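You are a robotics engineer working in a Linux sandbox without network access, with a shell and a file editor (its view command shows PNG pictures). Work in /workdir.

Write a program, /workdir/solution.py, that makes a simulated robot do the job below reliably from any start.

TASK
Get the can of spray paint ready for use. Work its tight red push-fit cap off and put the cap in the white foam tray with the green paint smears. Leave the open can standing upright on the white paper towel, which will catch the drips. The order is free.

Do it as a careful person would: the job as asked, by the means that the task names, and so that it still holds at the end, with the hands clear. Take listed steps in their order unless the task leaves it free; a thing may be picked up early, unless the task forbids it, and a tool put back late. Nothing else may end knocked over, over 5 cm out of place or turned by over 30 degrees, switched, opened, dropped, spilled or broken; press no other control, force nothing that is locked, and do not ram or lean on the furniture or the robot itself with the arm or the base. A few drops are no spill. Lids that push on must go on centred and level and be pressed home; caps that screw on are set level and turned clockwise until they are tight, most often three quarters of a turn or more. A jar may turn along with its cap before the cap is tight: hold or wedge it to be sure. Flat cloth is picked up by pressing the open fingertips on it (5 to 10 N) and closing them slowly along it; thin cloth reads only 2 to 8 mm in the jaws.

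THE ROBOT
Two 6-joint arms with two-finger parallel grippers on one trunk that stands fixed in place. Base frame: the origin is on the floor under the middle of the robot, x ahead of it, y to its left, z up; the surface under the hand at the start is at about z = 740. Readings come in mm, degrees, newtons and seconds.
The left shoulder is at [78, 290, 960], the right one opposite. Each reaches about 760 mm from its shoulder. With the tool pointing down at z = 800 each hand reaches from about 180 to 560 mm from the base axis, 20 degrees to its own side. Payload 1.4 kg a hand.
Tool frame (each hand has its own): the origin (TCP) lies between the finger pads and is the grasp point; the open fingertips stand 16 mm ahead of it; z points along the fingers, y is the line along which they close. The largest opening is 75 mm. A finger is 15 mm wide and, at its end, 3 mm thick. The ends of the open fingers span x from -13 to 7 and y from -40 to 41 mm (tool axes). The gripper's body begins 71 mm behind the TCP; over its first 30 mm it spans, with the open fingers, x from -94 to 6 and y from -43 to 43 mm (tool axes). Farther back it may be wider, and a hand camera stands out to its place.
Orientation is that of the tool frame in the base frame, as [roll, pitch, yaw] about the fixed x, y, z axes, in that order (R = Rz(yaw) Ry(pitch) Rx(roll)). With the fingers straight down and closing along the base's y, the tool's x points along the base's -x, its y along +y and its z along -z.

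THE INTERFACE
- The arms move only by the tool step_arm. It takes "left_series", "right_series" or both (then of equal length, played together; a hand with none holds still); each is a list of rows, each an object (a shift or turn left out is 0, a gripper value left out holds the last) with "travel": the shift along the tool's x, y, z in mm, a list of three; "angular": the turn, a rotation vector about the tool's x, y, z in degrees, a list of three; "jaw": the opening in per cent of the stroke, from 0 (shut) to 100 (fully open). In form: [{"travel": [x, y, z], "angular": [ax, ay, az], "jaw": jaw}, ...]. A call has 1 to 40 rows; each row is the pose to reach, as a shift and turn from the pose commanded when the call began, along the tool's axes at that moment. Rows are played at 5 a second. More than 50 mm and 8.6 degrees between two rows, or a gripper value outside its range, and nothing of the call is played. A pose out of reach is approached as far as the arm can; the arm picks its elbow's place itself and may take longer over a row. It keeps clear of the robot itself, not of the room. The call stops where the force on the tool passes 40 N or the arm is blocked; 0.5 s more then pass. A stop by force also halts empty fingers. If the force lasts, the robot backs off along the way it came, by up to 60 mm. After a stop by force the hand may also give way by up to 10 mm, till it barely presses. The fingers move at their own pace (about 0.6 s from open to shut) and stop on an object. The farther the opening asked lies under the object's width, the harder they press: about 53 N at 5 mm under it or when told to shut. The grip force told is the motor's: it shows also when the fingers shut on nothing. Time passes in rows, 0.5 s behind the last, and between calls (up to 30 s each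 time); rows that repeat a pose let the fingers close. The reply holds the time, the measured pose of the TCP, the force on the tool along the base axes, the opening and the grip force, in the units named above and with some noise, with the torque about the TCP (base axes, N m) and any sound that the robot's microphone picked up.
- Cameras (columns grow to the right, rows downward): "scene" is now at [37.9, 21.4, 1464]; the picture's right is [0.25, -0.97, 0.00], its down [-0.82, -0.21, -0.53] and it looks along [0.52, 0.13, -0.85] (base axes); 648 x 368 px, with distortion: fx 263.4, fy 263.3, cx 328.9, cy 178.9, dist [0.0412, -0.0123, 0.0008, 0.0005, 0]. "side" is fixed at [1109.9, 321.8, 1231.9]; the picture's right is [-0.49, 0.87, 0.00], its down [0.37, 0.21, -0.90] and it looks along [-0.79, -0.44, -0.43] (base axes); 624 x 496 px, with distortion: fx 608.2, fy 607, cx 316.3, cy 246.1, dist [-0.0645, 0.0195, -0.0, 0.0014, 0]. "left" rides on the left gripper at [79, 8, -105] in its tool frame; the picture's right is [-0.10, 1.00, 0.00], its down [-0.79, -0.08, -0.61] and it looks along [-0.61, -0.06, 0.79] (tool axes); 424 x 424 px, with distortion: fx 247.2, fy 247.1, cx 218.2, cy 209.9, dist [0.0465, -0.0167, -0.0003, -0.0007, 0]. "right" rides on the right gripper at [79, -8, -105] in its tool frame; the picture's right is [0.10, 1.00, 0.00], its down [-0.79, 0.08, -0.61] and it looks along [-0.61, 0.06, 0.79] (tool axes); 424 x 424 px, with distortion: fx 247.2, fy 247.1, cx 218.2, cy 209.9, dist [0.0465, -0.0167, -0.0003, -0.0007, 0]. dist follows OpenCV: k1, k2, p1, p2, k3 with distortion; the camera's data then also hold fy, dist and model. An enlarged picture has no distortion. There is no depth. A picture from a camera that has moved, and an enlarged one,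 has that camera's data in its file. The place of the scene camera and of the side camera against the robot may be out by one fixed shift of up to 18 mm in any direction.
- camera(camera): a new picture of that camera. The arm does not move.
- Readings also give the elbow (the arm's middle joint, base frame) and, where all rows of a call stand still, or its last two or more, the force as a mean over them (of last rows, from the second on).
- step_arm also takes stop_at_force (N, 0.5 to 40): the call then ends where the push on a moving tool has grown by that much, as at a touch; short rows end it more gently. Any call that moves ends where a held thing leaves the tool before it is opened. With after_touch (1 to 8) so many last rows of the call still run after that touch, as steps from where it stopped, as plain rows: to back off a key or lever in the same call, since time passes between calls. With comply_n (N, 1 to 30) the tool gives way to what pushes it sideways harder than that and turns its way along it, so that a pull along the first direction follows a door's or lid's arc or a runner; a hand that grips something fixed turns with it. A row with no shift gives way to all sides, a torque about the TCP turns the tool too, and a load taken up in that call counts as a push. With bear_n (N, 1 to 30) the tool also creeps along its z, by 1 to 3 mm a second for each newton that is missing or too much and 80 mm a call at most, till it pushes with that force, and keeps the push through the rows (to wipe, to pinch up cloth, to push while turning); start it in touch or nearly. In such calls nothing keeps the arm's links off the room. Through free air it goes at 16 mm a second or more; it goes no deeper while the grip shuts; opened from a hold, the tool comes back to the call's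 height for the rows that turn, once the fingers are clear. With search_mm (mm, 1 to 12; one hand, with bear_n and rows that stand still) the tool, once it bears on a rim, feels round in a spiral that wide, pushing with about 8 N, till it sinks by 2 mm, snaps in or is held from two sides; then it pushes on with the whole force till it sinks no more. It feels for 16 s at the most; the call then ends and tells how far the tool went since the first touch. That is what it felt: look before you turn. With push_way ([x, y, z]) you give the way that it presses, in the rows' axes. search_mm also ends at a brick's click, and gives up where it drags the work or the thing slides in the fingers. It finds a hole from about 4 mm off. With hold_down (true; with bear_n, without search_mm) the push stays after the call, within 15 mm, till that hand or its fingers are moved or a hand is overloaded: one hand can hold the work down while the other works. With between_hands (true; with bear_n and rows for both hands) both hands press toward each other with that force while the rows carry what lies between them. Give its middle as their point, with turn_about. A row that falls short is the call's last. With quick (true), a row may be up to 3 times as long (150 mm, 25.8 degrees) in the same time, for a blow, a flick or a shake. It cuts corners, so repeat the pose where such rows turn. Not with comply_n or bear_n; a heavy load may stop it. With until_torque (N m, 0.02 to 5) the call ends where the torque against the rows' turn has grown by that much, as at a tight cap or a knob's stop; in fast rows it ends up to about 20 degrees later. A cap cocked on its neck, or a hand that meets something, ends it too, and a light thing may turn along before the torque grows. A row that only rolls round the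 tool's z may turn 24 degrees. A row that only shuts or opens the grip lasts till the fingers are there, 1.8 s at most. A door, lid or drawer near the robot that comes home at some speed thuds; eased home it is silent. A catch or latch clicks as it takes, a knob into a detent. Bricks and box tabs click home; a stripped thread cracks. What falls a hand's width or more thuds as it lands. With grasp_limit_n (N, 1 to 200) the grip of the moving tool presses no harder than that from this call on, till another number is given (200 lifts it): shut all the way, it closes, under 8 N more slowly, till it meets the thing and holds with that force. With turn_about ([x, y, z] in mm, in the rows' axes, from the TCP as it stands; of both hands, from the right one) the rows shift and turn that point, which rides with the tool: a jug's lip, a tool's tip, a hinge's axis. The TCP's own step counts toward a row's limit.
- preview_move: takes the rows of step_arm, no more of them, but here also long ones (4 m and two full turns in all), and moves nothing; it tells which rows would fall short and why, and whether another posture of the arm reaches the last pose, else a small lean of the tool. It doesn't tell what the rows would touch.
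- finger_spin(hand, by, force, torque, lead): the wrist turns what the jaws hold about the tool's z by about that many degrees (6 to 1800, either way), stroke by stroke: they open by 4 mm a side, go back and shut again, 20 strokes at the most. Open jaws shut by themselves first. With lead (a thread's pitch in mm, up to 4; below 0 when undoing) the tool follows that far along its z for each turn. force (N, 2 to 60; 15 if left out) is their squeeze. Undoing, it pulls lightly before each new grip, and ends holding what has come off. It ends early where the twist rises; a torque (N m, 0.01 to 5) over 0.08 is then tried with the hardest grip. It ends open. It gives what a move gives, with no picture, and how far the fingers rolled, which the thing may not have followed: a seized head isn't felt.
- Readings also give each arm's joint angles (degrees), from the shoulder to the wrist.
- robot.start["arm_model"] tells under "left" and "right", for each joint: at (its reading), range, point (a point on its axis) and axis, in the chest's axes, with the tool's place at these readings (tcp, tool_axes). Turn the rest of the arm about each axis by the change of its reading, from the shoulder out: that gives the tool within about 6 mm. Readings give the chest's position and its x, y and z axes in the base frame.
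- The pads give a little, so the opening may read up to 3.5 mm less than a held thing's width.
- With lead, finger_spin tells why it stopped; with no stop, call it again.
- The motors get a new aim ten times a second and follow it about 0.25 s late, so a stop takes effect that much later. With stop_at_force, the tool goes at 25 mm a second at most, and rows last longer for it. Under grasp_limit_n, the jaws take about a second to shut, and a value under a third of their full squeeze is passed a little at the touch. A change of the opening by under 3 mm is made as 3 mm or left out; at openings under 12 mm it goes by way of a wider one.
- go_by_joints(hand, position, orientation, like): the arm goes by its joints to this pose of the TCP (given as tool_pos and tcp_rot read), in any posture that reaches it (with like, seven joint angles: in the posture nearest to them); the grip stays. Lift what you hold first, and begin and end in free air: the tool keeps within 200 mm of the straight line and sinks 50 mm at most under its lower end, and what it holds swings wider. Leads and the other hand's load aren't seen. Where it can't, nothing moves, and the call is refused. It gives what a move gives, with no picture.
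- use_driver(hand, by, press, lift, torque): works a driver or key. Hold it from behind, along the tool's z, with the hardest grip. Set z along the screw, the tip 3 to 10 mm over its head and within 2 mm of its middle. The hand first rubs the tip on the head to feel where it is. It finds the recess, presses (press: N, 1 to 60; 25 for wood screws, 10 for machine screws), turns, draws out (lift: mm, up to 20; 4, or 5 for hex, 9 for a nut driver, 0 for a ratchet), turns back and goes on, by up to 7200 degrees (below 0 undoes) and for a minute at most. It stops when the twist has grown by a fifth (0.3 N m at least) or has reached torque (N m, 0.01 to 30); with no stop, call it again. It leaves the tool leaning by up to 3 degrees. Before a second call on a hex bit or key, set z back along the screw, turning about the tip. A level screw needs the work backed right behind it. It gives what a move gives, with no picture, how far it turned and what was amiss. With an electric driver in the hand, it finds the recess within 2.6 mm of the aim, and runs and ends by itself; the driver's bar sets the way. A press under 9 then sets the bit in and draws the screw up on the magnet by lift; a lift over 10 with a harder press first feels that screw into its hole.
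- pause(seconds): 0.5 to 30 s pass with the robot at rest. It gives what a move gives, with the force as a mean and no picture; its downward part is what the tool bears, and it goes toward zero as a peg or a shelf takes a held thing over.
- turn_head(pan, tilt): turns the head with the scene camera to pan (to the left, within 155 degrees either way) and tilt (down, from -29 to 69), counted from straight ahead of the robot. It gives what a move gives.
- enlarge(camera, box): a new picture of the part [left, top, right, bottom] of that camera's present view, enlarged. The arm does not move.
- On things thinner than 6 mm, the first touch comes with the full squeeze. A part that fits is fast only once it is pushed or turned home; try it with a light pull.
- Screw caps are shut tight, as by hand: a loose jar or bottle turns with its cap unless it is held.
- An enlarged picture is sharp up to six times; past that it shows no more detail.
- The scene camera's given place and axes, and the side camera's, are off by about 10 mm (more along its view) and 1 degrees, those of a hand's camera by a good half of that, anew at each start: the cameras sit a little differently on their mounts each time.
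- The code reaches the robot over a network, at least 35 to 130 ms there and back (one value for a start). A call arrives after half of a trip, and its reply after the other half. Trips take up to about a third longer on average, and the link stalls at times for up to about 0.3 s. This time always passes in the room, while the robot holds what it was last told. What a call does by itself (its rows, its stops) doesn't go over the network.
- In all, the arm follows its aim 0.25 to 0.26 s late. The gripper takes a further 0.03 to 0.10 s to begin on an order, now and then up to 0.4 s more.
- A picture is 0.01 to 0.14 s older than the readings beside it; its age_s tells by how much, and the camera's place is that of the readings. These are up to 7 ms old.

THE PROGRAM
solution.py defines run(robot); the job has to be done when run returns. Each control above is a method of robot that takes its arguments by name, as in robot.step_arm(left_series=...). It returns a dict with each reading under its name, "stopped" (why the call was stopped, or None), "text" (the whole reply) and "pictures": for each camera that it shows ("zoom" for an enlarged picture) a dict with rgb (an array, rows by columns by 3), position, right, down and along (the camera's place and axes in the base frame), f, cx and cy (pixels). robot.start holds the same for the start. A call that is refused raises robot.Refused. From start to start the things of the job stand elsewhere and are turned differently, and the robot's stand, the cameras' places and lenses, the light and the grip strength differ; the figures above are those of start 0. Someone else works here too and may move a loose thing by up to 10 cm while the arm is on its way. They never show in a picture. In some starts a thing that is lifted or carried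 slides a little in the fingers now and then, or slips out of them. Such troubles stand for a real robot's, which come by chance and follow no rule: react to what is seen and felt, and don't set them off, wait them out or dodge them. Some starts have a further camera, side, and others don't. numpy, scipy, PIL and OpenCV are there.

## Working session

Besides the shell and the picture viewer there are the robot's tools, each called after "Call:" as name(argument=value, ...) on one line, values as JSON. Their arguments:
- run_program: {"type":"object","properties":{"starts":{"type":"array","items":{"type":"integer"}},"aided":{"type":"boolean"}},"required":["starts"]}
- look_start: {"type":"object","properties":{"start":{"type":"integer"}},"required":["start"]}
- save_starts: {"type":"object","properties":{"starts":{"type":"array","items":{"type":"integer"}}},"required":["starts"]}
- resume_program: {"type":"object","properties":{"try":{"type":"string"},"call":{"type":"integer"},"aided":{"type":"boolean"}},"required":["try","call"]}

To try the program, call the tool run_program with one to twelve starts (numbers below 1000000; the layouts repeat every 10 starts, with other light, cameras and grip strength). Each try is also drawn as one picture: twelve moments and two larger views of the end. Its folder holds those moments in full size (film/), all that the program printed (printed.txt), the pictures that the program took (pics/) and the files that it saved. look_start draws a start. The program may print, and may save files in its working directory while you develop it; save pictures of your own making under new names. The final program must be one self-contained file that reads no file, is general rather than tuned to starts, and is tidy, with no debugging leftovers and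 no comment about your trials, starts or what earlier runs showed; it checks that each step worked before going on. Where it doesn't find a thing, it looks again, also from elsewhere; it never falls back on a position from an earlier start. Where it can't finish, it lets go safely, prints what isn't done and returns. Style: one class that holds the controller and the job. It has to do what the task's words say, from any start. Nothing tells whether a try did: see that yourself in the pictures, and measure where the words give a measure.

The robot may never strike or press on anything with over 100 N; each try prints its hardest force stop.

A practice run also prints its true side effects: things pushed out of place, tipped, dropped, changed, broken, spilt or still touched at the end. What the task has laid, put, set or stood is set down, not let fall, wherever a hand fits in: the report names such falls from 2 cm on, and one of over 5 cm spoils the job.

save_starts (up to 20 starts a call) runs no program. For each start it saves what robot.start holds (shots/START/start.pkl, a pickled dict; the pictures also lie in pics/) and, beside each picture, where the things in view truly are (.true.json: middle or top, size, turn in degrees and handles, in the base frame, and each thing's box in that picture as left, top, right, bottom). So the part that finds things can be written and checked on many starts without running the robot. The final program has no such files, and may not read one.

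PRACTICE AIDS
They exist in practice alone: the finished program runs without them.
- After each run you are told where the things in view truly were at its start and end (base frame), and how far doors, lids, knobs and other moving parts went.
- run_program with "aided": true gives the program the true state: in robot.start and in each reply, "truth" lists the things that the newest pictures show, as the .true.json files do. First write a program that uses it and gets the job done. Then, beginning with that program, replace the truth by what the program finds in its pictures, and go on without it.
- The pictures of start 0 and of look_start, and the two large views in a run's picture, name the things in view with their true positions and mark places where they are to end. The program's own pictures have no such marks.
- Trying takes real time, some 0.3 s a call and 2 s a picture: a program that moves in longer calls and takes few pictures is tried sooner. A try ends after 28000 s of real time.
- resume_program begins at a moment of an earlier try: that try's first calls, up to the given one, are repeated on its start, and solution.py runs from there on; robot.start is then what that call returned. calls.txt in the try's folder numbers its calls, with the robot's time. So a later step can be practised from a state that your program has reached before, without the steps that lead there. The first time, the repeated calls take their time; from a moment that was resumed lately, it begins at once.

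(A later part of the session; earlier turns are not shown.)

Call:
run_program(starts=[23,26,29,32,34,36,38,39,41,42,43,44], aided=true)

```text
start 23: the program ran to its end; ended at 244 s after 170 calls; force stops 0; side effects: spray can tipped; spray can/cap is still touched; spray can was dropped, not set down; spray can was let fall 7 cm into its place; picture: runs/037_start23/film.png
truly, at the start (base frame, mm): spray can middle [501.0, 233.0, 830.0], turned 48.0 degrees; white foam tray middle [330.0, -3.0, 751.0], turned -122.0 degrees; stained paper towel middle [659.0, -17.0, 742.0], its own corners [[685.0, 85.0, 741.0], [554.0, -31.0, 741.0], [633.0, -120.0, 741.0], [764.0, -5.0, 741.0]], 100% lying open; black spare pickup middle [423.0, -259.0, 749.0], turned -159.0 degrees; temperature dial middle [450.0, -421.0, 777.0], turned to 135.0 degrees (shut 0.0, open 270.0); soldering station power button middle [417.0, -463.0, 804.0], slid to -0.0 (shut 0.0, open 2.0); mint spare pickup middle [440.0, -171.0, 749.0], turned -141.0 degrees; soldering iron lead middle [302.0, -395.0, 748.0]; tester power button middle [552.0, -350.0, 776.0], slid to -0.0 (shut 0.0, open 2.0); coil tester middle [560.0, -305.0, 758.0], turned -135.0 degrees; cream spare pickup middle [514.0, -168.0, 749.0], turned -118.0 degrees; soldering station middle [484.0, -484.0, 789.0], turned -135.0 degrees; 9 V cell middle [608.0, -354.0, 773.0], turned -135.0 degrees; lid middle [501.0, 233.0, 913.0], turned 48.0 degrees; soldering iron middle [354.0, -581.0, 778.0], turned -135.0 degrees; soldering iron stand middle [359.0, -585.0, 768.0], turned -135.0 degrees
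truly, at the end (base frame, mm): spray can middle [589.0, -37.0, 773.0], turned -96.0 degrees; white foam tray middle [330.0, -3.0, 751.0], turned -122.0 degrees; stained paper towel middle [660.0, -30.0, 742.0], its own corners [[691.0, 71.0, 741.0], [554.0, -38.0, 741.0], [631.0, -132.0, 741.0], [764.0, -24.0, 741.0]], 100% lying open; lid middle [551.0, 230.0, 807.0], turned 120.0 degrees; large ribbed tube cap middle [753.0, 71.0, 759.0], turned 35.0 degrees; leaf green paint tube middle [808.0, -7.0, 751.0], turned 35.0 degrees; light copper paint tube middle [797.0, 68.0, 771.0], turned 36.0 degrees; small fluted tube cap middle [759.0, 119.0, 763.0], turned 36.0 degrees; turquoise paint tube middle [771.0, 99.0, 747.0], turned -131.0 degrees; tablet middle [798.0, -149.0, 780.0], turned -154.0 degrees; folded tablet cover middle [797.0, -150.0, 764.0], turned -154.0 degrees; mars black paint tube middle [796.0, 125.0, 756.0], turned -139.0 degrees; pine green paint tube middle [866.0, -8.0, 748.0], turned 36.0 degrees; big black-capped titanium white paint tube middle [865.0, 53.0, 765.0], turned -142.0 degrees; sap green paint tube middle [840.0, 123.0, 748.0], turned 44.0 degrees; small smooth tube cap middle [805.0, 160.0, 755.0], turned 44.0 degrees
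truly, parts that move: temperature dial turns from 0 (shut) to 270 (open) degrees: 135 at the start, 135 to 135 on the way, 135 at the end; soldering station power button slides from 0 (shut) to 2 (open) mm: -0 at the start, -0 to -0 on the way, -0 at the end; tester power button slides from 0 (shut) to 2 (open) mm: -0 at the start, -0 to -0 on the way, -0 at the end
drop cycles 9 [('held', 1, 3, 1), ('free', 6, 2, 19, 2), ('held', 8, 10, 2), ('free', 8, 2, 72, 90)] tilt 1.0 z [ 2.8  5.  10.2] secs 159

start 26: the program ran to its end; ended at 244 s after 151 calls; force stops 0; side effects: none; picture: runs/037_start26/film.png
truly, at the start (base frame, mm): spray can middle [434.0, 119.0, 830.0], turned -129.0 degrees; white foam tray middle [307.0, -102.0, 751.0], turned -100.0 degrees; stained paper towel middle [659.0, -88.0, 742.0], its own corners [[685.0, 14.0, 741.0], [554.0, -101.0, 741.0], [633.0, -191.0, 741.0], [764.0, -75.0, 741.0]], 100% lying open; black spare pickup middle [423.0, -330.0, 749.0], turned -159.0 degrees; mint spare pickup middle [440.0, -242.0, 749.0], turned -141.0 degrees; cream spare pickup middle [514.0, -239.0, 749.0], turned -118.0 degrees; coil tester middle [560.0, -376.0, 758.0], turned -135.0 degrees; lid middle [434.0, 119.0, 913.0], turned -129.0 degrees; tester power button middle [552.0, -421.0, 776.0], slid to -0.0 (shut 0.0, open 2.0); temperature dial middle [450.0, -492.0, 777.0], turned to 135.0 degrees (shut 0.0, open 270.0); soldering iron lead middle [302.0, -465.0, 748.0]; soldering station power button middle [417.0, -534.0, 804.0], slid to -0.0 (shut 0.0, open 2.0); 9 V cell middle [608.0, -424.0, 773.0], turned -135.0 degrees; soldering station middle [484.0, -554.0, 789.0], turned -135.0 degrees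; rinsing glass middle [693.0, -438.0, 786.0], turned -135.0 degrees; soldering iron middle [354.0, -651.0, 778.0], turned -135.0 degrees
truly, at the end (base frame, mm): spray can middle [676.0, -82.0, 830.0], turned -176.0 degrees; white foam tray middle [310.0, -107.0, 751.0], turned -100.0 degrees; stained paper towel middle [659.0, -88.0, 741.0], its own corners [[684.0, 15.0, 741.0], [554.0, -101.0, 742.0], [633.0, -191.0, 741.0], [764.0, -75.0, 741.0]], 100% lying open; soldering station power button middle [417.0, -534.0, 804.0], slid to -0.0 (shut 0.0, open 2.0); soldering iron lead middle [302.0, -465.0, 748.0]; temperature dial middle [450.0, -492.0, 777.0], turned to 135.0 degrees (shut 0.0, open 270.0); soldering iron middle [354.0, -651.0, 778.0], turned -135.0 degrees; black spare pickup middle [423.0, -330.0, 749.0], turned -159.0 degrees; soldering station middle [484.0, -554.0, 789.0], turned -135.0 degrees; potentiometer in its wooden jig middle [198.0, -651.0, 755.0], turned -149.0 degrees; soldering iron stand middle [359.0, -656.0, 768.0], turned -135.0 degrees; tester power button middle [552.0, -421.0, 776.0], slid to -0.0 (shut 0.0, open 2.0); mint spare pickup middle [440.0, -242.0, 749.0], turned -141.0 degrees; coil tester middle [560.0, -376.0, 758.0], turned -135.0 degrees; lid middle [305.0, -113.0, 770.0], turned -113.0 degrees; cream spare pickup middle [514.0, -239.0, 749.0], turned -118.0 degrees
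truly, parts that move: tester power button slides from 0 (shut) to 2 (open) mm: -0 at the start, -0 to -0 on the way, -0 at the end; temperature dial turns from 0 (shut) to 270 (open) degrees: 135 at the start, 135 to 135 on the way, 135 at the end; soldering station power button slides from 0 (shut) to 2 (open) mm: -0 at the start, -0 to -0 on the way, -0 at the end
Setback: the can has slid in the right hand
Setback: the can has left the right hand
Done.

start 29: the program ran to its end; ended at 381 s after 253 calls; force stops 0; side effects: spray can is still touched; spray can/cap is still touched; picture: runs/037_start29/film.png
truly, at the start (base frame, mm): spray can middle [664.0, 80.0, 830.0], turned 83.0 degrees; white foam tray middle [367.0, -161.0, 751.0], turned 38.0 degrees; stained paper towel middle [729.0, -88.0, 742.0], its own corners [[756.0, 14.0, 741.0], [625.0, -101.0, 741.0], [704.0, -191.0, 741.0], [835.0, -75.0, 741.0]], 100% lying open; mint spare pickup middle [511.0, -242.0, 749.0], turned -141.0 degrees; black spare pickup middle [494.0, -330.0, 749.0], turned -159.0 degrees
truly, at the end (base frame, mm): spray can middle [719.0, -78.0, 831.0], turned 68.0 degrees; white foam tray middle [367.0, -161.0, 751.0], turned 38.0 degrees; stained paper towel middle [723.0, -90.0, 742.0], its own corners [[743.0, 14.0, 741.0], [620.0, -109.0, 745.0], [703.0, -193.0, 742.0], [827.0, -73.0, 741.0]], 100% lying open; lid middle [558.0, 142.0, 814.0], turned 152.0 degrees; large ribbed tube cap middle [824.0, 0.0, 759.0], turned 35.0 degrees; leaf green paint tube middle [878.0, -77.0, 751.0], turned 35.0 degrees; light copper paint tube middle [867.0, -3.0, 771.0], turned 36.0 degrees; small fluted tube cap middle [830.0, 48.0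, 763.0], turned 36.0 degrees; turquoise paint tube middle [842.0, 28.0, 747.0], turned -131.0 degrees; small fluted tube cap middle [903.0, -32.0, 754.0], turned 36.0 degrees; tablet middle [869.0, -220.0, 780.0], turned -154.0 degrees; mars black paint tube middle [866.0, 54.0, 756.0], turned -139.0 degrees; pine green paint tube middle [937.0, -78.0, 748.0], turned 36.0 degrees; folded tablet cover middle [867.0, -221.0, 764.0], turned -154.0 degrees; big black-capped titanium white paint tube middle [936.0, -18.0, 765.0], turned -142.0 degrees; small smooth tube cap middle [875.0, 89.0, 755.0], turned 44.0 degrees
truly, parts that move: soldering station power button slides from 0 (shut) to 2 (open) mm: -0 at the start, -0 to -0 on the way, -0 at the end; temperature dial turns from 0 (shut) to 270 (open) degrees: 135 at the start, 135 to 135 on the way, 135 at the end; tester power button slides from 0 (shut) to 2 (open) mm: -0 at the start, -0 to -0 on the way, -0 at the end
Setback: the can has slid in the right hand
Setback: the can has left the right hand
Setback: the can has left the right hand
Setback: the can has left the right hand
drop cycles 8 [('held', 1, 7, 2), ('held', 7, 2, 3)] tilt 1.0 z [ 1.   8.5 11.3] secs 161

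start 32: the program ran to its end; ended at 591 s after 456 calls; force stops 0; side effects: spray can is still touched; spray can/cap is still touched; picture: runs/037_start32/film.png
truly, at the start (base frame, mm): spray can middle [516.0, 10.0, 830.0], turned -175.0 degrees; white foam tray middle [342.0, -161.0, 751.0], turned 42.0 degrees; stained paper towel middle [659.0, -88.0, 742.0], its own corners [[685.0, 14.0, 741.0], [554.0, -101.0, 741.0], [633.0, -191.0, 741.0], [764.0, -75.0, 741.0]], 100% lying open; lid middle [516.0, 10.0, 913.0], turned -175.0 degrees; mint spare pickup middle [440.0, -242.0, 749.0], turned -141.0 degrees; black spare pickup middle [423.0, -330.0, 749.0], turned -159.0 degrees; cream spare pickup middle [514.0, -239.0, 749.0], turned -118.0 degrees
truly, at the end (base frame, mm): spray can middle [678.0, -89.0, 830.0], turned 110.0 degrees; white foam tray middle [342.0, -161.0, 751.0], turned 42.0 degrees; stained paper towel middle [666.0, -93.0, 741.0], its own corners [[673.0, 13.0, 741.0], [566.0, -125.0, 741.0], [658.0, -199.0, 741.0], [768.0, -63.0, 741.0]], 100% lying open; lid middle [579.0, 115.0, 810.0], turned -106.0 degrees; large ribbed tube cap middle [753.0, 0.0, 759.0], turned 35.0 degrees; leaf green paint tube middle [808.0, -77.0, 750.0], turned 35.0 degrees; light copper paint tube middle [796.0, -2.0, 771.0], turned 38.0 degrees; turquoise paint tube middle [771.0, 28.0, 747.0], turned -131.0 degrees; small fluted tube cap middle [757.0, 47.0, 762.0], turned 38.0 degrees; tablet middle [798.0, -220.0, 780.0], turned -154.0 degrees; folded tablet cover middle [797.0, -221.0, 764.0], turned -154.0 degrees; mars black paint tube middle [795.0, 54.0, 755.0], turned -137.0 degrees; pine green paint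 tube middle [866.0, -78.0, 748.0], turned 36.0 degrees; big black-capped titanium white paint tube middle [868.0, -16.0, 764.0], turned -141.0 degrees; sap green paint tube middle [840.0, 52.0, 748.0], turned 44.0 degrees; small smooth tube cap middle [805.0, 90.0, 755.0], turned 44.0 degrees
truly, parts that move: soldering station power button slides from 0 (shut) to 2 (open) mm: -0 at the start, -0 to -0 on the way, -0 at the end; temperature dial turns from 0 (shut) to 270 (open) degrees: 135 at the start, 135 to 135 on the way, 135 at the end; tester power button slides from 0 (shut) to 2 (open) mm: -0 at the start, -0 to -0 on the way, -0 at the end
tilt cycles 30 [('held', 0, 5, 6), ('held', 2, 4, 4), ('held', 4, 4, 6), ('free', 4, 3, 14, 0), ('held', 7, 3, 3), ('free', 8, 4, 12, 0), ('held', 10, 3, 5), ('free', 13, 4, 13, 0), ('held', 14, 5, 3), ('held', 17, 3, 4), ('held', 18, 5, 3), ('held', 19, 3, 6), ('free', 19, 1, 15, 0), ('held', 20, 4, 2), ('held', 23, 6, 4), ('held', 26, 5, 5), ('held', 28, 6, 4), ('free', 28, 3, 10, 0)] tilt 4.0 z [1.  2.  2.1] secs 700

start 34: the program ran to its end; ended at 643 s after 486 calls; force stops 0; side effects: spray can is still touched; spray can/cap is still touched; picture: runs/037_start34/film.png
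truly, at the start (base frame, mm): spray can middle [600.0, 28.0, 830.0], turned 40.0 degrees; white foam tray middle [313.0, -161.0, 751.0], turned -144.0 degrees; stained paper towel middle [694.0, -123.0, 742.0], its own corners [[721.0, -21.0, 741.0], [589.0, -137.0, 741.0], [669.0, -226.0, 741.0], [800.0, -111.0, 741.0]], 100% lying open; lid middle [600.0, 28.0, 913.0], turned 40.0 degrees; mint spare pickup middle [475.0, -277.0, 749.0], turned -141.0 degrees; black spare pickup middle [459.0, -365.0, 749.0], turned -159.0 degrees
truly, at the end (base frame, mm): spray can middle [707.0, -125.0, 831.0], turned -47.0 degrees; white foam tray middle [313.0, -161.0, 751.0], turned -144.0 degrees; stained paper towel middle [681.0, -126.0, 742.0], its own corners [[706.0, -25.0, 747.0], [576.0, -139.0, 744.0], [658.0, -229.0, 743.0], [786.0, -115.0, 741.0]], 100% lying open; lid middle [542.0, 127.0, 811.0], turned 117.0 degrees; large ribbed tube cap middle [788.0, -35.0, 759.0], turned 35.0 degrees; leaf green paint tube middle [843.0, -113.0, 750.0], turned 35.0 degrees; light copper paint tube middle [832.0, -37.0, 771.0], turned 39.0 degrees; small fluted tube cap middle [792.0, 12.0, 762.0], turned 39.0 degrees; turquoise paint tube middle [806.0, -7.0, 747.0], turned -131.0 degrees; tablet middle [834.0, -255.0, 780.0], turned -154.0 degrees; folded tablet cover middle [832.0, -256.0, 764.0], turned -154.0 degrees; mars black paint tube middle [830.0, 19.0, 755.0], turned -137.0 degrees; pine green paint tube middle [901.0, -114.0, 748.0], turned 36.0 degrees; big black-capped titanium white paint tube middle [903.0, -51.0, 764.0], turned -141.0 degrees; sap green paint tube middle [876.0, 17.0, 748.0], turned 44.0 degrees; small smooth tube cap middle [841.0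, 54.0, 755.0], turned 44.0 degrees
truly, parts that move: temperature dial turns from 0 (shut) to 270 (open) degrees: 135 at the start, 135 to 135 on the way, 135 at the end; tester power button slides from 0 (shut) to 2 (open) mm: -0 at the start, -0 to -0 on the way, -0 at the end; soldering station power button slides from 0 (shut) to 2 (open) mm: -0 at the start, -0 to -0 on the way, -0 at the end
press cycles 30 [('held', 1, 5, 1), ('held', 6, 4, 3), ('held', 11, 3, 1), ('held', 22, 5, 3), ('held', 25, 3, 1)] tilt 1.0 z [0. 1. 1.] secs 737

start 36: the program ran to its end; ended at 335 s after 246 calls; force stops 1, the hardest at 40 N; side effects: spray can tipped; spray can/cap is still touched; spray can was dropped, not set down; spray can was let fall 8 cm into its place; picture: runs/037_start36/film.png
truly, at the start (base frame, mm): spray can middle [434.0, 119.0, 830.0], turned -129.0 degrees; white foam tray middle [307.0, -102.0, 751.0], turned -100.0 degrees; stained paper towel middle [659.0, -88.0, 742.0], its own corners [[685.0, 14.0, 741.0], [554.0, -101.0, 741.0], [633.0, -191.0, 741.0], [764.0, -75.0, 741.0]], 100% lying open; lid middle [434.0, 119.0, 913.0], turned -129.0 degrees; mint spare pickup middle [440.0, -242.0, 749.0], turned -141.0 degrees; black spare pickup middle [423.0, -330.0, 749.0], turned -159.0 degrees; cream spare pickup middle [514.0, -239.0, 749.0], turned -118.0 degrees
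truly, at the end (base frame, mm): spray can middle [661.0, -131.0, 773.0], turned 104.0 degrees; white foam tray middle [307.0, -102.0, 751.0], turned -100.0 degrees; stained paper towel middle [646.0, -95.0, 745.0], its own corners [[681.0, -3.0, 749.0], [555.0, -95.0, 762.0], [620.0, -186.0, 755.0], [729.0, -110.0, 743.0]], 79% lying open; lid middle [542.0, 122.0, 814.0], turned -69.0 degrees; large ribbed tube cap middle [753.0, 0.0, 759.0], turned 35.0 degrees; leaf green paint tube middle [808.0, -77.0, 751.0], turned 35.0 degrees; light copper paint tube middle [797.0, -3.0, 771.0], turned 36.0 degrees; small fluted tube cap middle [759.0, 48.0, 762.0], turned 36.0 degrees; turquoise paint tube middle [771.0, 28.0, 747.0], turned -131.0 degrees; mars black paint tube middle [796.0, 54.0, 756.0], turned -139.0 degrees; tablet middle [800.0, -221.0, 780.0], turned -154.0 degrees; pine green paint tube middle [866.0, -78.0, 748.0], turned 36.0 degrees; folded tablet cover middle [798.0, -222.0, 764.0], turned -154.0 degrees; cream spare pickup middle [514.0, -239.0, 749.0], turned -118.0 degrees; small smooth tube cap middle [805.0, 89.0, 755.0], turned 44.0 degrees; sap green paint tube middle [840.0, 52.0, 748.0], turned 44.0 degrees
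truly, parts that move: soldering station power button slides from 0 (shut) to 2 (open) mm: -0 at the start, -0 to -0 on the way, -0 at the end; temperature dial turns from 0 (shut) to 270 (open) degrees: 135 at the start, 135 to 135 on the way, 135 at the end; tester power button slides from 0 (shut) to 2 (open) mm: -0 at the start, -0 to -0 on the way, -0 at the end
light cycles 14 [('held', 0, 5, 7), ('free', 0, 1, 16, 0), ('held', 1, 14, 1), ('free', 2, 3, 21, 1), ('free', 3, 4, 17, 0), ('free', 4, 3, 11, 0), ('free', 5, 7, 0, 0), ('free', 7, 17, 23, 1), ('held', 8, 3, 2), ('free', 9, 4, 18, 0), ('free', 11, 7, 7, 0), ('held', 13, 3, 90)] tilt 2.0 z [0. 1. 1.] secs 325

start 38: the program ran to its end; ended at 604 s after 486 calls; force stops 0; side effects: spray can is still touched; spray can/cap is still touched; picture: runs/037_start38/film.png
truly, at the start (base frame, mm): spray can middle [607.0, 23.0, 830.0], turned -113.0 degrees; white foam tray middle [344.0, -102.0, 751.0], turned 55.0 degrees; stained paper towel middle [694.0, -123.0, 742.0], its own corners [[721.0, -21.0, 741.0], [589.0, -137.0, 741.0], [669.0, -226.0, 741.0], [800.0, -110.0, 741.0]], 100% lying open; lid middle [607.0, 23.0, 913.0], turned -113.0 degrees; mint spare pickup middle [476.0, -277.0, 749.0], turned -141.0 degrees; black spare pickup middle [459.0, -365.0, 749.0], turned -159.0 degrees; cream spare pickup middle [549.0, -274.0, 749.0], turned -118.0 degrees
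truly, at the end (base frame, mm): spray can middle [685.0, -130.0, 830.0], turned 170.0 degrees; white foam tray middle [344.0, -102.0, 751.0], turned 55.0 degrees; stained paper towel middle [662.0, -136.0, 742.0], its own corners [[674.0, -30.0, 741.0], [560.0, -163.0, 743.0], [651.0, -241.0, 743.0], [765.0, -110.0, 742.0]], 100% lying open; lid middle [562.0, 151.0, 807.0], turned -31.0 degrees; large ribbed tube cap middle [789.0, -35.0, 759.0], turned 35.0 degrees; leaf green paint tube middle [843.0, -113.0, 750.0], turned 35.0 degrees; light copper paint tube middle [832.0, -38.0, 771.0], turned 38.0 degrees; small fluted tube cap middle [793.0, 12.0, 762.0], turned 38.0 degrees; turquoise paint tube middle [806.0, -7.0, 747.0], turned -131.0 degrees; small fluted tube cap middle [852.0, -47.0, 753.0], turned -131.0 degrees; tablet middle [834.0, -255.0, 780.0], turned -154.0 degrees; folded tablet cover middle [832.0, -256.0, 764.0], turned -154.0 degrees; mars black paint tube middle [831.0, 18.0, 756.0], turned -138.0 degrees; cream spare pickup middle [549.0, -274.0, 749.0], turned -118.0 degrees; pine green paint tube middle [901.0, -113.0, 748.0], turned 36.0 degrees; big black-capped titanium white paint tube middle [901.0, -53.0, 765.0], turned -142.0 degrees
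truly, parts that move: tester power button slides from 0 (shut) to 2 (open) mm: -0 at the start, -0 to -0 on the way, -0 at the end; soldering station power button slides from 0 (shut) to 2 (open) mm: -0 at the start, -0 to -0 on the way, -0 at the end; temperature dial turns from 0 (shut) to 270 (open) degrees: 135 at the start, 135 to 135 on the way, 135 at the end
tilt cycles 30 [('held', 0, 6, 5), ('free', 1, 3, 8, 0), ('held', 3, 4, 4), ('held', 4, 3, 6), ('held', 5, 3, 3), ('free', 6, 3, 10, 0), ('held', 8, 5, 8), ('held', 11, 3, 5), ('held', 12, 5, 3), ('held', 13, 7, 6), ('held', 14, 6, 5), ('free', 14, 3, 11, 0), ('held', 15, 3, 3), ('held', 16, 4, 3), ('free', 17, 3, 10, 0), ('held', 18, 3, 5), ('free', 18, 3, 10, 0), ('held', 19, 5, 6), ('held', 22, 6, 3), ('free', 24, 3, 8, 0), ('held', 27, 3, 4), ('held', 29, 3, 5)] tilt 4.0 z [2. 2. 3.] secs 660

start 39: the program ran to its end; ended at 360 s after 264 calls; force stops 0; side effects: spray can is still touched; spray can/cap is still touched; picture: runs/037_start39/film.png
truly, at the start (base frame, mm): spray can middle [664.0, 80.0, 830.0], turned 83.0 degrees; white foam tray middle [367.0, -160.0, 751.0], turned 38.0 degrees; stained paper towel middle [729.0, -88.0, 742.0], its own corners [[756.0, 15.0, 741.0], [625.0, -101.0, 741.0], [704.0, -191.0, 741.0], [835.0, -75.0, 741.0]], 100% lying open; lid middle [664.0, 80.0, 913.0], turned 83.0 degrees; mint spare pickup middle [511.0, -242.0, 749.0], turned -141.0 degrees; black spare pickup middle [494.0, -330.0, 749.0], turned -159.0 degrees
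truly, at the end (base frame, mm): spray can middle [793.0, -113.0, 832.0], turned 98.0 degrees; white foam tray middle [367.0, -160.0, 751.0], turned 38.0 degrees; stained paper towel middle [736.0, -96.0, 745.0], its own corners [[700.0, -6.0, 750.0], [659.0, -154.0, 741.0], [773.0, -189.0, 745.0], [809.0, -34.0, 758.0]], 85% lying open; lid middle [563.0, 145.0, 807.0], turned 159.0 degrees; large ribbed tube cap middle [824.0, 1.0, 759.0], turned 35.0 degrees; leaf green paint tube middle [878.0, -77.0, 750.0], turned 35.0 degrees; light copper paint tube middle [867.0, -2.0, 771.0], turned 38.0 degrees; tablet middle [869.0, -220.0, 780.0], turned -154.0 degrees; turquoise paint tube middle [842.0, 29.0, 747.0], turned -131.0 degrees; small fluted tube cap middle [828.0, 48.0, 762.0], turned 38.0 degrees; folded tablet cover middle [867.0, -221.0, 764.0], turned -154.0 degrees; pine green paint tube middle [937.0, -78.0, 748.0], turned 36.0 degrees; mars black paint tube middle [866.0, 54.0, 756.0], turned -138.0 degrees; big black-capped titanium white paint tube middle [937.0, -17.0, 765.0], turned -142.0 degrees; cream spare pickup middle [584.0, -239.0, 749.0], turned -118.0 degrees; sap green paint tube middle [911.0, 52.0, 748.0], turned 44.0 degrees
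truly, parts that move: soldering station power button slides from 0 (shut) to 2 (open) mm: -0 at the start, -0 to -0 on the way, -0 at the end; temperature dial turns from 0 (shut) to 270 (open) degrees: 135 at the start, 135 to 135 on the way, 135 at the end; tester power button slides from 0 (shut) to 2 (open) mm: -0 at the start, -0 to -0 on the way, -0 at the end
light cycles 16 [('held', 1, 6, 1), ('free', 6, 3, 14, 0), ('held', 8, 3, 1), ('free', 13, 6, 8, 0), ('held', 14, 4, 0), ('free', 15, 6, 58, 5)] tilt 1.0 z [0.5 1.  1. ] secs 342

start 41: the program ran to its end; ended at 221 s after 153 calls; force stops 0; side effects: spray can/cap is still touched; picture: runs/037_start41/film.png
truly, at the start (base frame, mm): spray can middle [553.0, 120.0, 830.0], turned 101.0 degrees; white foam tray middle [305.0, -135.0, 751.0], turned 135.0 degrees; stained paper towel middle [659.0, -88.0, 742.0], its own corners [[685.0, 14.0, 741.0], [554.0, -101.0, 741.0], [633.0, -191.0, 741.0], [764.0, -75.0, 741.0]], 100% lying open; black spare pickup middle [423.0, -330.0, 749.0], turned -159.0 degrees; mint spare pickup middle [440.0, -242.0, 749.0], turned -141.0 degrees; cream spare pickup middle [514.0, -239.0, 749.0], turned -118.0 degrees; coil tester middle [560.0, -376.0, 758.0], turned -135.0 degrees; tester power button middle [552.0, -421.0, 776.0], slid to -0.0 (shut 0.0, open 2.0); temperature dial middle [450.0, -492.0, 777.0], turned to 135.0 degrees (shut 0.0, open 270.0); soldering iron lead middle [302.0, -465.0, 748.0]; soldering station power button middle [417.0, -534.0, 804.0], slid to -0.0 (shut 0.0, open 2.0); 9 V cell middle [608.0, -424.0, 773.0], turned -135.0 degrees; soldering station middle [484.0, -554.0, 789.0], turned -135.0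 degrees; lid middle [553.0, 120.0, 913.0], turned 101.0 degrees; rinsing glass middle [693.0, -438.0, 786.0], turned -135.0 degrees; tablet middle [798.0, -220.0, 780.0], turned -154.0 degrees
truly, at the end (base frame, mm): spray can middle [685.0, -86.0, 835.0], turned 23.0 degrees; white foam tray middle [305.0, -135.0, 751.0], turned 135.0 degrees; stained paper towel middle [651.0, -88.0, 744.0], its own corners [[678.0, 12.0, 749.0], [549.0, -102.0, 742.0], [630.0, -191.0, 741.0], [751.0, -71.0, 744.0]], 95% lying open; lid middle [536.0, 124.0, 814.0], turned 171.0 degrees; large ribbed tube cap middle [753.0, 0.0, 759.0], turned 35.0 degrees; leaf green paint tube middle [808.0, -77.0, 751.0], turned 35.0 degrees; light copper paint tube middle [797.0, -3.0, 771.0], turned 36.0 degrees; small fluted tube cap middle [759.0, 48.0, 763.0], turned 36.0 degrees; turquoise paint tube middle [771.0, 28.0, 747.0], turned -131.0 degrees; tablet middle [798.0, -220.0, 780.0], turned -154.0 degrees; mars black paint tube middle [796.0, 54.0, 756.0], turned -139.0 degrees; pine green paint tube middle [866.0, -78.0, 748.0], turned 36.0 degrees; folded tablet cover middle [797.0, -221.0, 764.0], turned -154.0 degrees; big black-capped titanium white paint tube middle [866.0, -18.0, 765.0], turned -142.0 degrees; small smooth tube cap middle [805.0, 89.0, 755.0], turned 44.0 degrees; sap green paint tube middle [840.0, 52.0, 748.0], turned 44.0 degrees
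truly, parts that move: tester power button slides from 0 (shut) to 2 (open) mm: -0 at the start, -0 to -0 on the way, -0 at the end; temperature dial turns from 0 (shut) to 270 (open) degrees: 135 at the start, 135 to 135 on the way, 135 at the end; soldering station power button slides from 0 (shut) to 2 (open) mm: -0 at the start, -0 to -0 on the way, -0 at the end
drop cycles 7 [('free', 6, 3, 33, 14)] tilt 1.0 z [ 2.6  7.  10.8] secs 125

start 42: the program ran to its end; ended at 617 s after 497 calls; force stops 0; side effects: spray can is still touched; spray can/cap is still touched; picture: runs/037_start42/film.png
truly, at the start (base frame, mm): spray can middle [516.0, 10.0, 830.0], turned -175.0 degrees; white foam tray middle [342.0, -161.0, 751.0], turned 42.0 degrees; stained paper towel middle [659.0, -88.0, 742.0], its own corners [[685.0, 14.0, 741.0], [554.0, -101.0, 741.0], [633.0, -191.0, 741.0], [764.0, -75.0, 741.0]], 100% lying open; lid middle [516.0, 10.0, 913.0], turned -175.0 degrees; mint spare pickup middle [440.0, -242.0, 749.0], turned -141.0 degrees; black spare pickup middle [423.0, -330.0, 749.0], turned -159.0 degrees; cream spare pickup middle [514.0, -239.0, 749.0], turned -118.0 degrees; soldering iron lead middle [302.0, -465.0, 748.0]
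truly, at the end (base frame, mm): spray can middle [670.0, -81.0, 831.0], turned 117.0 degrees; white foam tray middle [342.0, -161.0, 751.0], turned 42.0 degrees; stained paper towel middle [645.0, -84.0, 744.0], its own corners [[680.0, 13.0, 749.0], [545.0, -81.0, 749.0], [608.0, -181.0, 747.0], [743.0, -89.0, 760.0]], 96% lying open; lid middle [546.0, 164.0, 807.0], turned -96.0 degrees; large ribbed tube cap middle [753.0, 0.0, 759.0], turned 35.0 degrees; leaf green paint tube middle [808.0, -77.0, 750.0], turned 35.0 degrees; light copper paint tube middle [796.0, -2.0, 771.0], turned 39.0 degrees; small fluted tube cap middle [757.0, 47.0, 762.0], turned 39.0 degrees; turquoise paint tube middle [771.0, 28.0, 747.0], turned -131.0 degrees; small fluted tube cap middle [832.0, -32.0, 754.0], turned 36.0 degrees; tablet middle [798.0, -220.0, 780.0], turned -154.0 degrees; mars black paint tube middle [795.0, 54.0, 754.0], turned -137.0 degrees; pine green paint tube middle [866.0, -78.0, 748.0], turned 36.0 degrees; folded tablet cover middle [797.0, -221.0, 764.0], turned -154.0 degrees; big black-capped titanium white paint tube middle [868.0, -16.0, 764.0], turned -141.0 degrees; sap green paint tube middle [840.0, 52.0, 748.0], turned 44.0 degrees
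truly, parts that move: soldering station power button slides from 0 (shut) to 2 (open) mm: -0 at the start, -0 to -0 on the way, -0 at the end; temperature dial turns from 0 (shut) to 270 (open) degrees: 135 at the start, 135 to 135 on the way, 135 at the end; tester power button slides from 0 (shut) to 2 (open) mm: -0 at the start, -0 to -0 on the way, -0 at the end
press cycles 30 [('held', 1, 6, 1), ('free', 7, 1, 14, 0), ('held', 19, 10, 1), ('held', 22, 4, 3)] tilt 2.0 z [0. 1. 2.] secs 707

start 43: the program ran to its end; ended at 347 s after 268 calls; force stops 1, the hardest at 40 N; side effects: spray can tipped; spray can is still touched; spray can/cap is still touched; picture: runs/037_start43/film.png
truly, at the start (base frame, mm): spray can middle [501.0, 233.0, 830.0], turned 48.0 degrees; white foam tray middle [330.0, -3.0, 751.0], turned -122.0 degrees; stained paper towel middle [659.0, -17.0, 742.0], its own corners [[685.0, 85.0, 741.0], [554.0, -31.0, 741.0], [633.0, -120.0, 741.0], [764.0, -5.0, 741.0]], 100% lying open; black spare pickup middle [423.0, -259.0, 749.0], turned -159.0 degrees; temperature dial middle [450.0, -421.0, 777.0], turned to 135.0 degrees (shut 0.0, open 270.0); soldering station power button middle [417.0, -463.0, 804.0], slid to -0.0 (shut 0.0, open 2.0); soldering iron lead middle [302.0, -395.0, 748.0]; mint spare pickup middle [440.0, -171.0, 749.0], turned -141.0 degrees; tester power button middle [552.0, -350.0, 776.0], slid to -0.0 (shut 0.0, open 2.0); coil tester middle [560.0, -305.0, 758.0], turned -135.0 degrees; cream spare pickup middle [514.0, -168.0, 749.0], turned -118.0 degrees; soldering station middle [484.0, -484.0, 789.0], turned -135.0 degrees; 9 V cell middle [608.0, -354.0, 773.0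], turned -135.0 degrees; lid middle [501.0, 233.0, 913.0], turned 48.0 degrees; soldering iron middle [354.0, -581.0, 778.0], turned -135.0 degrees; soldering iron stand middle [359.0, -585.0, 768.0], turned -135.0 degrees
truly, at the end (base frame, mm): spray can middle [636.0, -22.0, 791.0], turned -35.0 degrees; white foam tray middle [330.0, -3.0, 751.0], turned -122.0 degrees; stained paper towel middle [678.0, -26.0, 744.0], its own corners [[649.0, 62.0, 741.0], [592.0, -58.0, 745.0], [690.0, -120.0, 741.0], [764.0, 27.0, 741.0]], 82% lying open; lid middle [557.0, 226.0, 803.0], turned 120.0 degrees; large ribbed tube cap middle [753.0, 71.0, 759.0], turned 35.0 degrees; leaf green paint tube middle [808.0, -7.0, 750.0], turned 35.0 degrees; light copper paint tube middle [796.0, 68.0, 771.0], turned 38.0 degrees; small fluted tube cap middle [758.0, 118.0, 762.0], turned 38.0 degrees; turquoise paint tube middle [771.0, 99.0, 747.0], turned -131.0 degrees; mars black paint tube middle [795.0, 124.0, 756.0], turned -138.0 degrees; pine green paint tube middle [866.0, -8.0, 748.0], turned 36.0 degrees; tablet middle [798.0, -149.0, 780.0], turned -154.0 degrees; folded tablet cover middle [797.0, -150.0, 764.0], turned -154.0 degrees; small smooth tube cap middle [804.0, 160.0, 755.0], turned 44.0 degrees; sap green paint tube middle [840.0, 123.0, 748.0], turned 44.0 degrees; big black-capped titanium white paint tube middle [866.0, 53.0, 765.0], turned -142.0 degrees
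truly, parts that move: temperature dial turns from 0 (shut) to 270 (open) degrees: 135 at the start, 135 to 135 on the way, 135 at the end; soldering station power button slides from 0 (shut) to 2 (open) mm: -0 at the start, -0 to -0 on the way, -0 at the end; tester power button slides from 0 (shut) to 2 (open) mm: -0 at the start, -0 to -0 on the way, -0 at the end
tilt cycles 14 [('held', 0, 5, 4), ('held', 1, 4, 5), ('held', 2, 10, 4), ('held', 5, 4, 4), ('held', 8, 4, 8), ('held', 9, 5, 5), ('held', 12, 6, 4), ('held', 13, 11, 78)] tilt 4.5 z [2. 2. 3.] secs 317

start 44: the program ran to its end; ended at 533 s after 376 calls; force stops 0; side effects: spray can is still touched; spray can/cap is still touched; picture: runs/037_start44/film.png
truly, at the start (base frame, mm): spray can middle [600.0, 28.0, 830.0], turned 40.0 degrees; white foam tray middle [313.0, -161.0, 751.0], turned -144.0 degrees; stained paper towel middle [694.0, -123.0, 742.0], its own corners [[721.0, -21.0, 741.0], [589.0, -137.0, 741.0], [669.0, -226.0, 741.0], [800.0, -110.0, 741.0]], 100% lying open; lid middle [600.0, 28.0, 913.0], turned 40.0 degrees; mint spare pickup middle [476.0, -277.0, 749.0], turned -141.0 degrees; black spare pickup middle [459.0, -365.0, 749.0], turned -159.0 degrees; cream spare pickup middle [549.0, -274.0, 749.0], turned -118.0 degrees
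truly, at the end (base frame, mm): spray can middle [693.0, -132.0, 830.0], turned -33.0 degrees; white foam tray middle [313.0, -161.0, 751.0], turned -144.0 degrees; stained paper towel middle [659.0, -139.0, 741.0], its own corners [[706.0, -44.0, 741.0], [554.0, -130.0, 742.0], [615.0, -235.0, 741.0], [764.0, -149.0, 741.0]], 100% lying open; lid middle [568.0, 158.0, 812.0], turned 119.0 degrees; large ribbed tube cap middle [789.0, -35.0, 759.0], turned 35.0 degrees; leaf green paint tube middle [843.0, -113.0, 750.0], turned 35.0 degrees; light copper paint tube middle [832.0, -38.0, 771.0], turned 38.0 degrees; small fluted tube cap middle [793.0, 12.0, 762.0], turned 38.0 degrees; turquoise paint tube middle [806.0, -7.0, 747.0], turned -131.0 degrees; tablet middle [834.0, -255.0, 780.0], turned -154.0 degrees; folded tablet cover middle [832.0, -256.0, 764.0], turned -154.0 degrees; mars black paint tube middle [831.0, 18.0, 756.0], turned -138.0 degrees; pine green paint tube middle [901.0, -113.0, 748.0], turned 36.0 degrees; cream spare pickup middle [549.0, -274.0, 749.0], turned -118.0 degrees; big black-capped titanium white paint tube middle [901.0, -53.0, 765.0], turned -142.0 degrees; sap green paint tube middle [875.0, 17.0, 748.0], turned 44.0 degrees
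truly, parts that move: soldering station power button slides from 0 (shut) to 2 (open) mm: -0 at the start, -0 to -0 on the way, -0 at the end; temperature dial turns from 0 (shut) to 270 (open) degrees: 135 at the start, 135 to 135 on the way, 135 at the end; tester power button slides from 0 (shut) to 2 (open) mm: -0 at the start, -0 to -0 on the way, -0 at the end
drop cycles 30 [('held', 1, 3, 2), ('free', 4, 4, 9, 0), ('held', 11, 4, 2), ('held', 14, 4, 2), ('held', 18, 3, 2), ('held', 23, 3, 5)] tilt 1.0 z [ 4.9  8.5 12. ] secs 498
```

```bash
cd /workdir; grep -ho "^[0-9]* [a-z_/]* t .*heard:.*" runs/0[23]*/dev.txt | sed -E 's/^[0-9]+ ([a-z_/]+) .*heard:/\1 /' | cut -c1-80 | sort | uniq -c | sort -rn | head -20; echo; for f in runs/02[89]_*/dev.txt runs/03[037]_*/dev.txt; do grep -cE "^[0-9]+ uncap t .*\| R" $f; done | sort -n | uniq -c; python3 summ.py runs/037_start26 runs/037_start29 2>&1 | cut -c1-200
```

```text
     56 uncap pop
      2 uncap/take/set_jaw/set_jaw pop
      2 uncap/carry_cap/set_jaw/set_jaw thud
      1 uncap/carry_can/set_down thud, thud, thud
      1 uncap snap
      1 park/set_down/set_down/set_jaw/set_jaw/set_jaw thud
      1 park/set_down/set_down/set_jaw/set_jaw snap
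      1 park/set_down/set_down pop
      1 park thud, thud
      1 move_can/carry pop
      1 2  t 104.0 | L [497.8  59.5 936.3] [-178.   50.   92.] F[ 3. -0. -1.] g65.0/54 |

     35 1
      3 2
      1 3
      1 6
== runs/037_start26
   22 hover 0 0
   22 # SETBACK the can has slid in the right hand
   29 survey can moved [-16 -17   0] 0
   90 uncap/carry_can/hop t 144.6   stopped in row 11 (right hand): the held thing left the tool; the commanded pose is now the measure
   90 # SETBACK the can has left the right hand
   95 survey can moved [20  1  0] 0
   end 151 can-towel [17  6 89] 0 cap-tray [-5 -6 19] 0 slid 22:50/0.56 47:-2/0.94 white Done.
== runs/037_start29
   21 hover 0 1
   21 # SETBACK the can has slid in the right hand
   24 park/set_down/set_down t 33.0    heard:pop
   26 park/set_down/set_down/set_jaw/set_jaw t 35.6    heard:snap
   30 survey can moved [-8 -4  0] 0
   95 uncap/carry_can/hop t 153.6   stopped in row 14 (right hand): the held thing left the tool; the commanded pose is now the measure
   95 # SETBACK the can has left the right hand
   116 move_can/carry_can/hop t 190.3   stopped in row 15 (right hand): the held thing left the tool; the commanded pose is now the measure
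   116 # SETBACK the can has left the right hand
   121 survey can moved [11  7  0] 0
   137 move_can/carry_can/hop t 223.6   stopped in row 10 (right hand): the held thing left the tool; the commanded pose is now the measure
   137 # SETBACK the can has left the right hand
   low 153 move_can/take camera right 50 0.77
   243 move_can/carry_can/set_down t 369.7   stopped in row 1 (right hand): the held thing left the tool; the commanded pose is now the measured
   252 move_can/carry_can/set_down t 381.0   stopped in row 3 (right hand): the arm was blocked; the commanded pose is now the measured one
   end 253 can-towel [-4 12 89] 3 cap-tray [191 303  63] 4 slid 21:38/0.65 white drop cycles 8 [('held', 1, 7, 2), ('held', 7, 2, 3)] tilt 1.0 z [ 1.   8.5 11.3] secs 161
```

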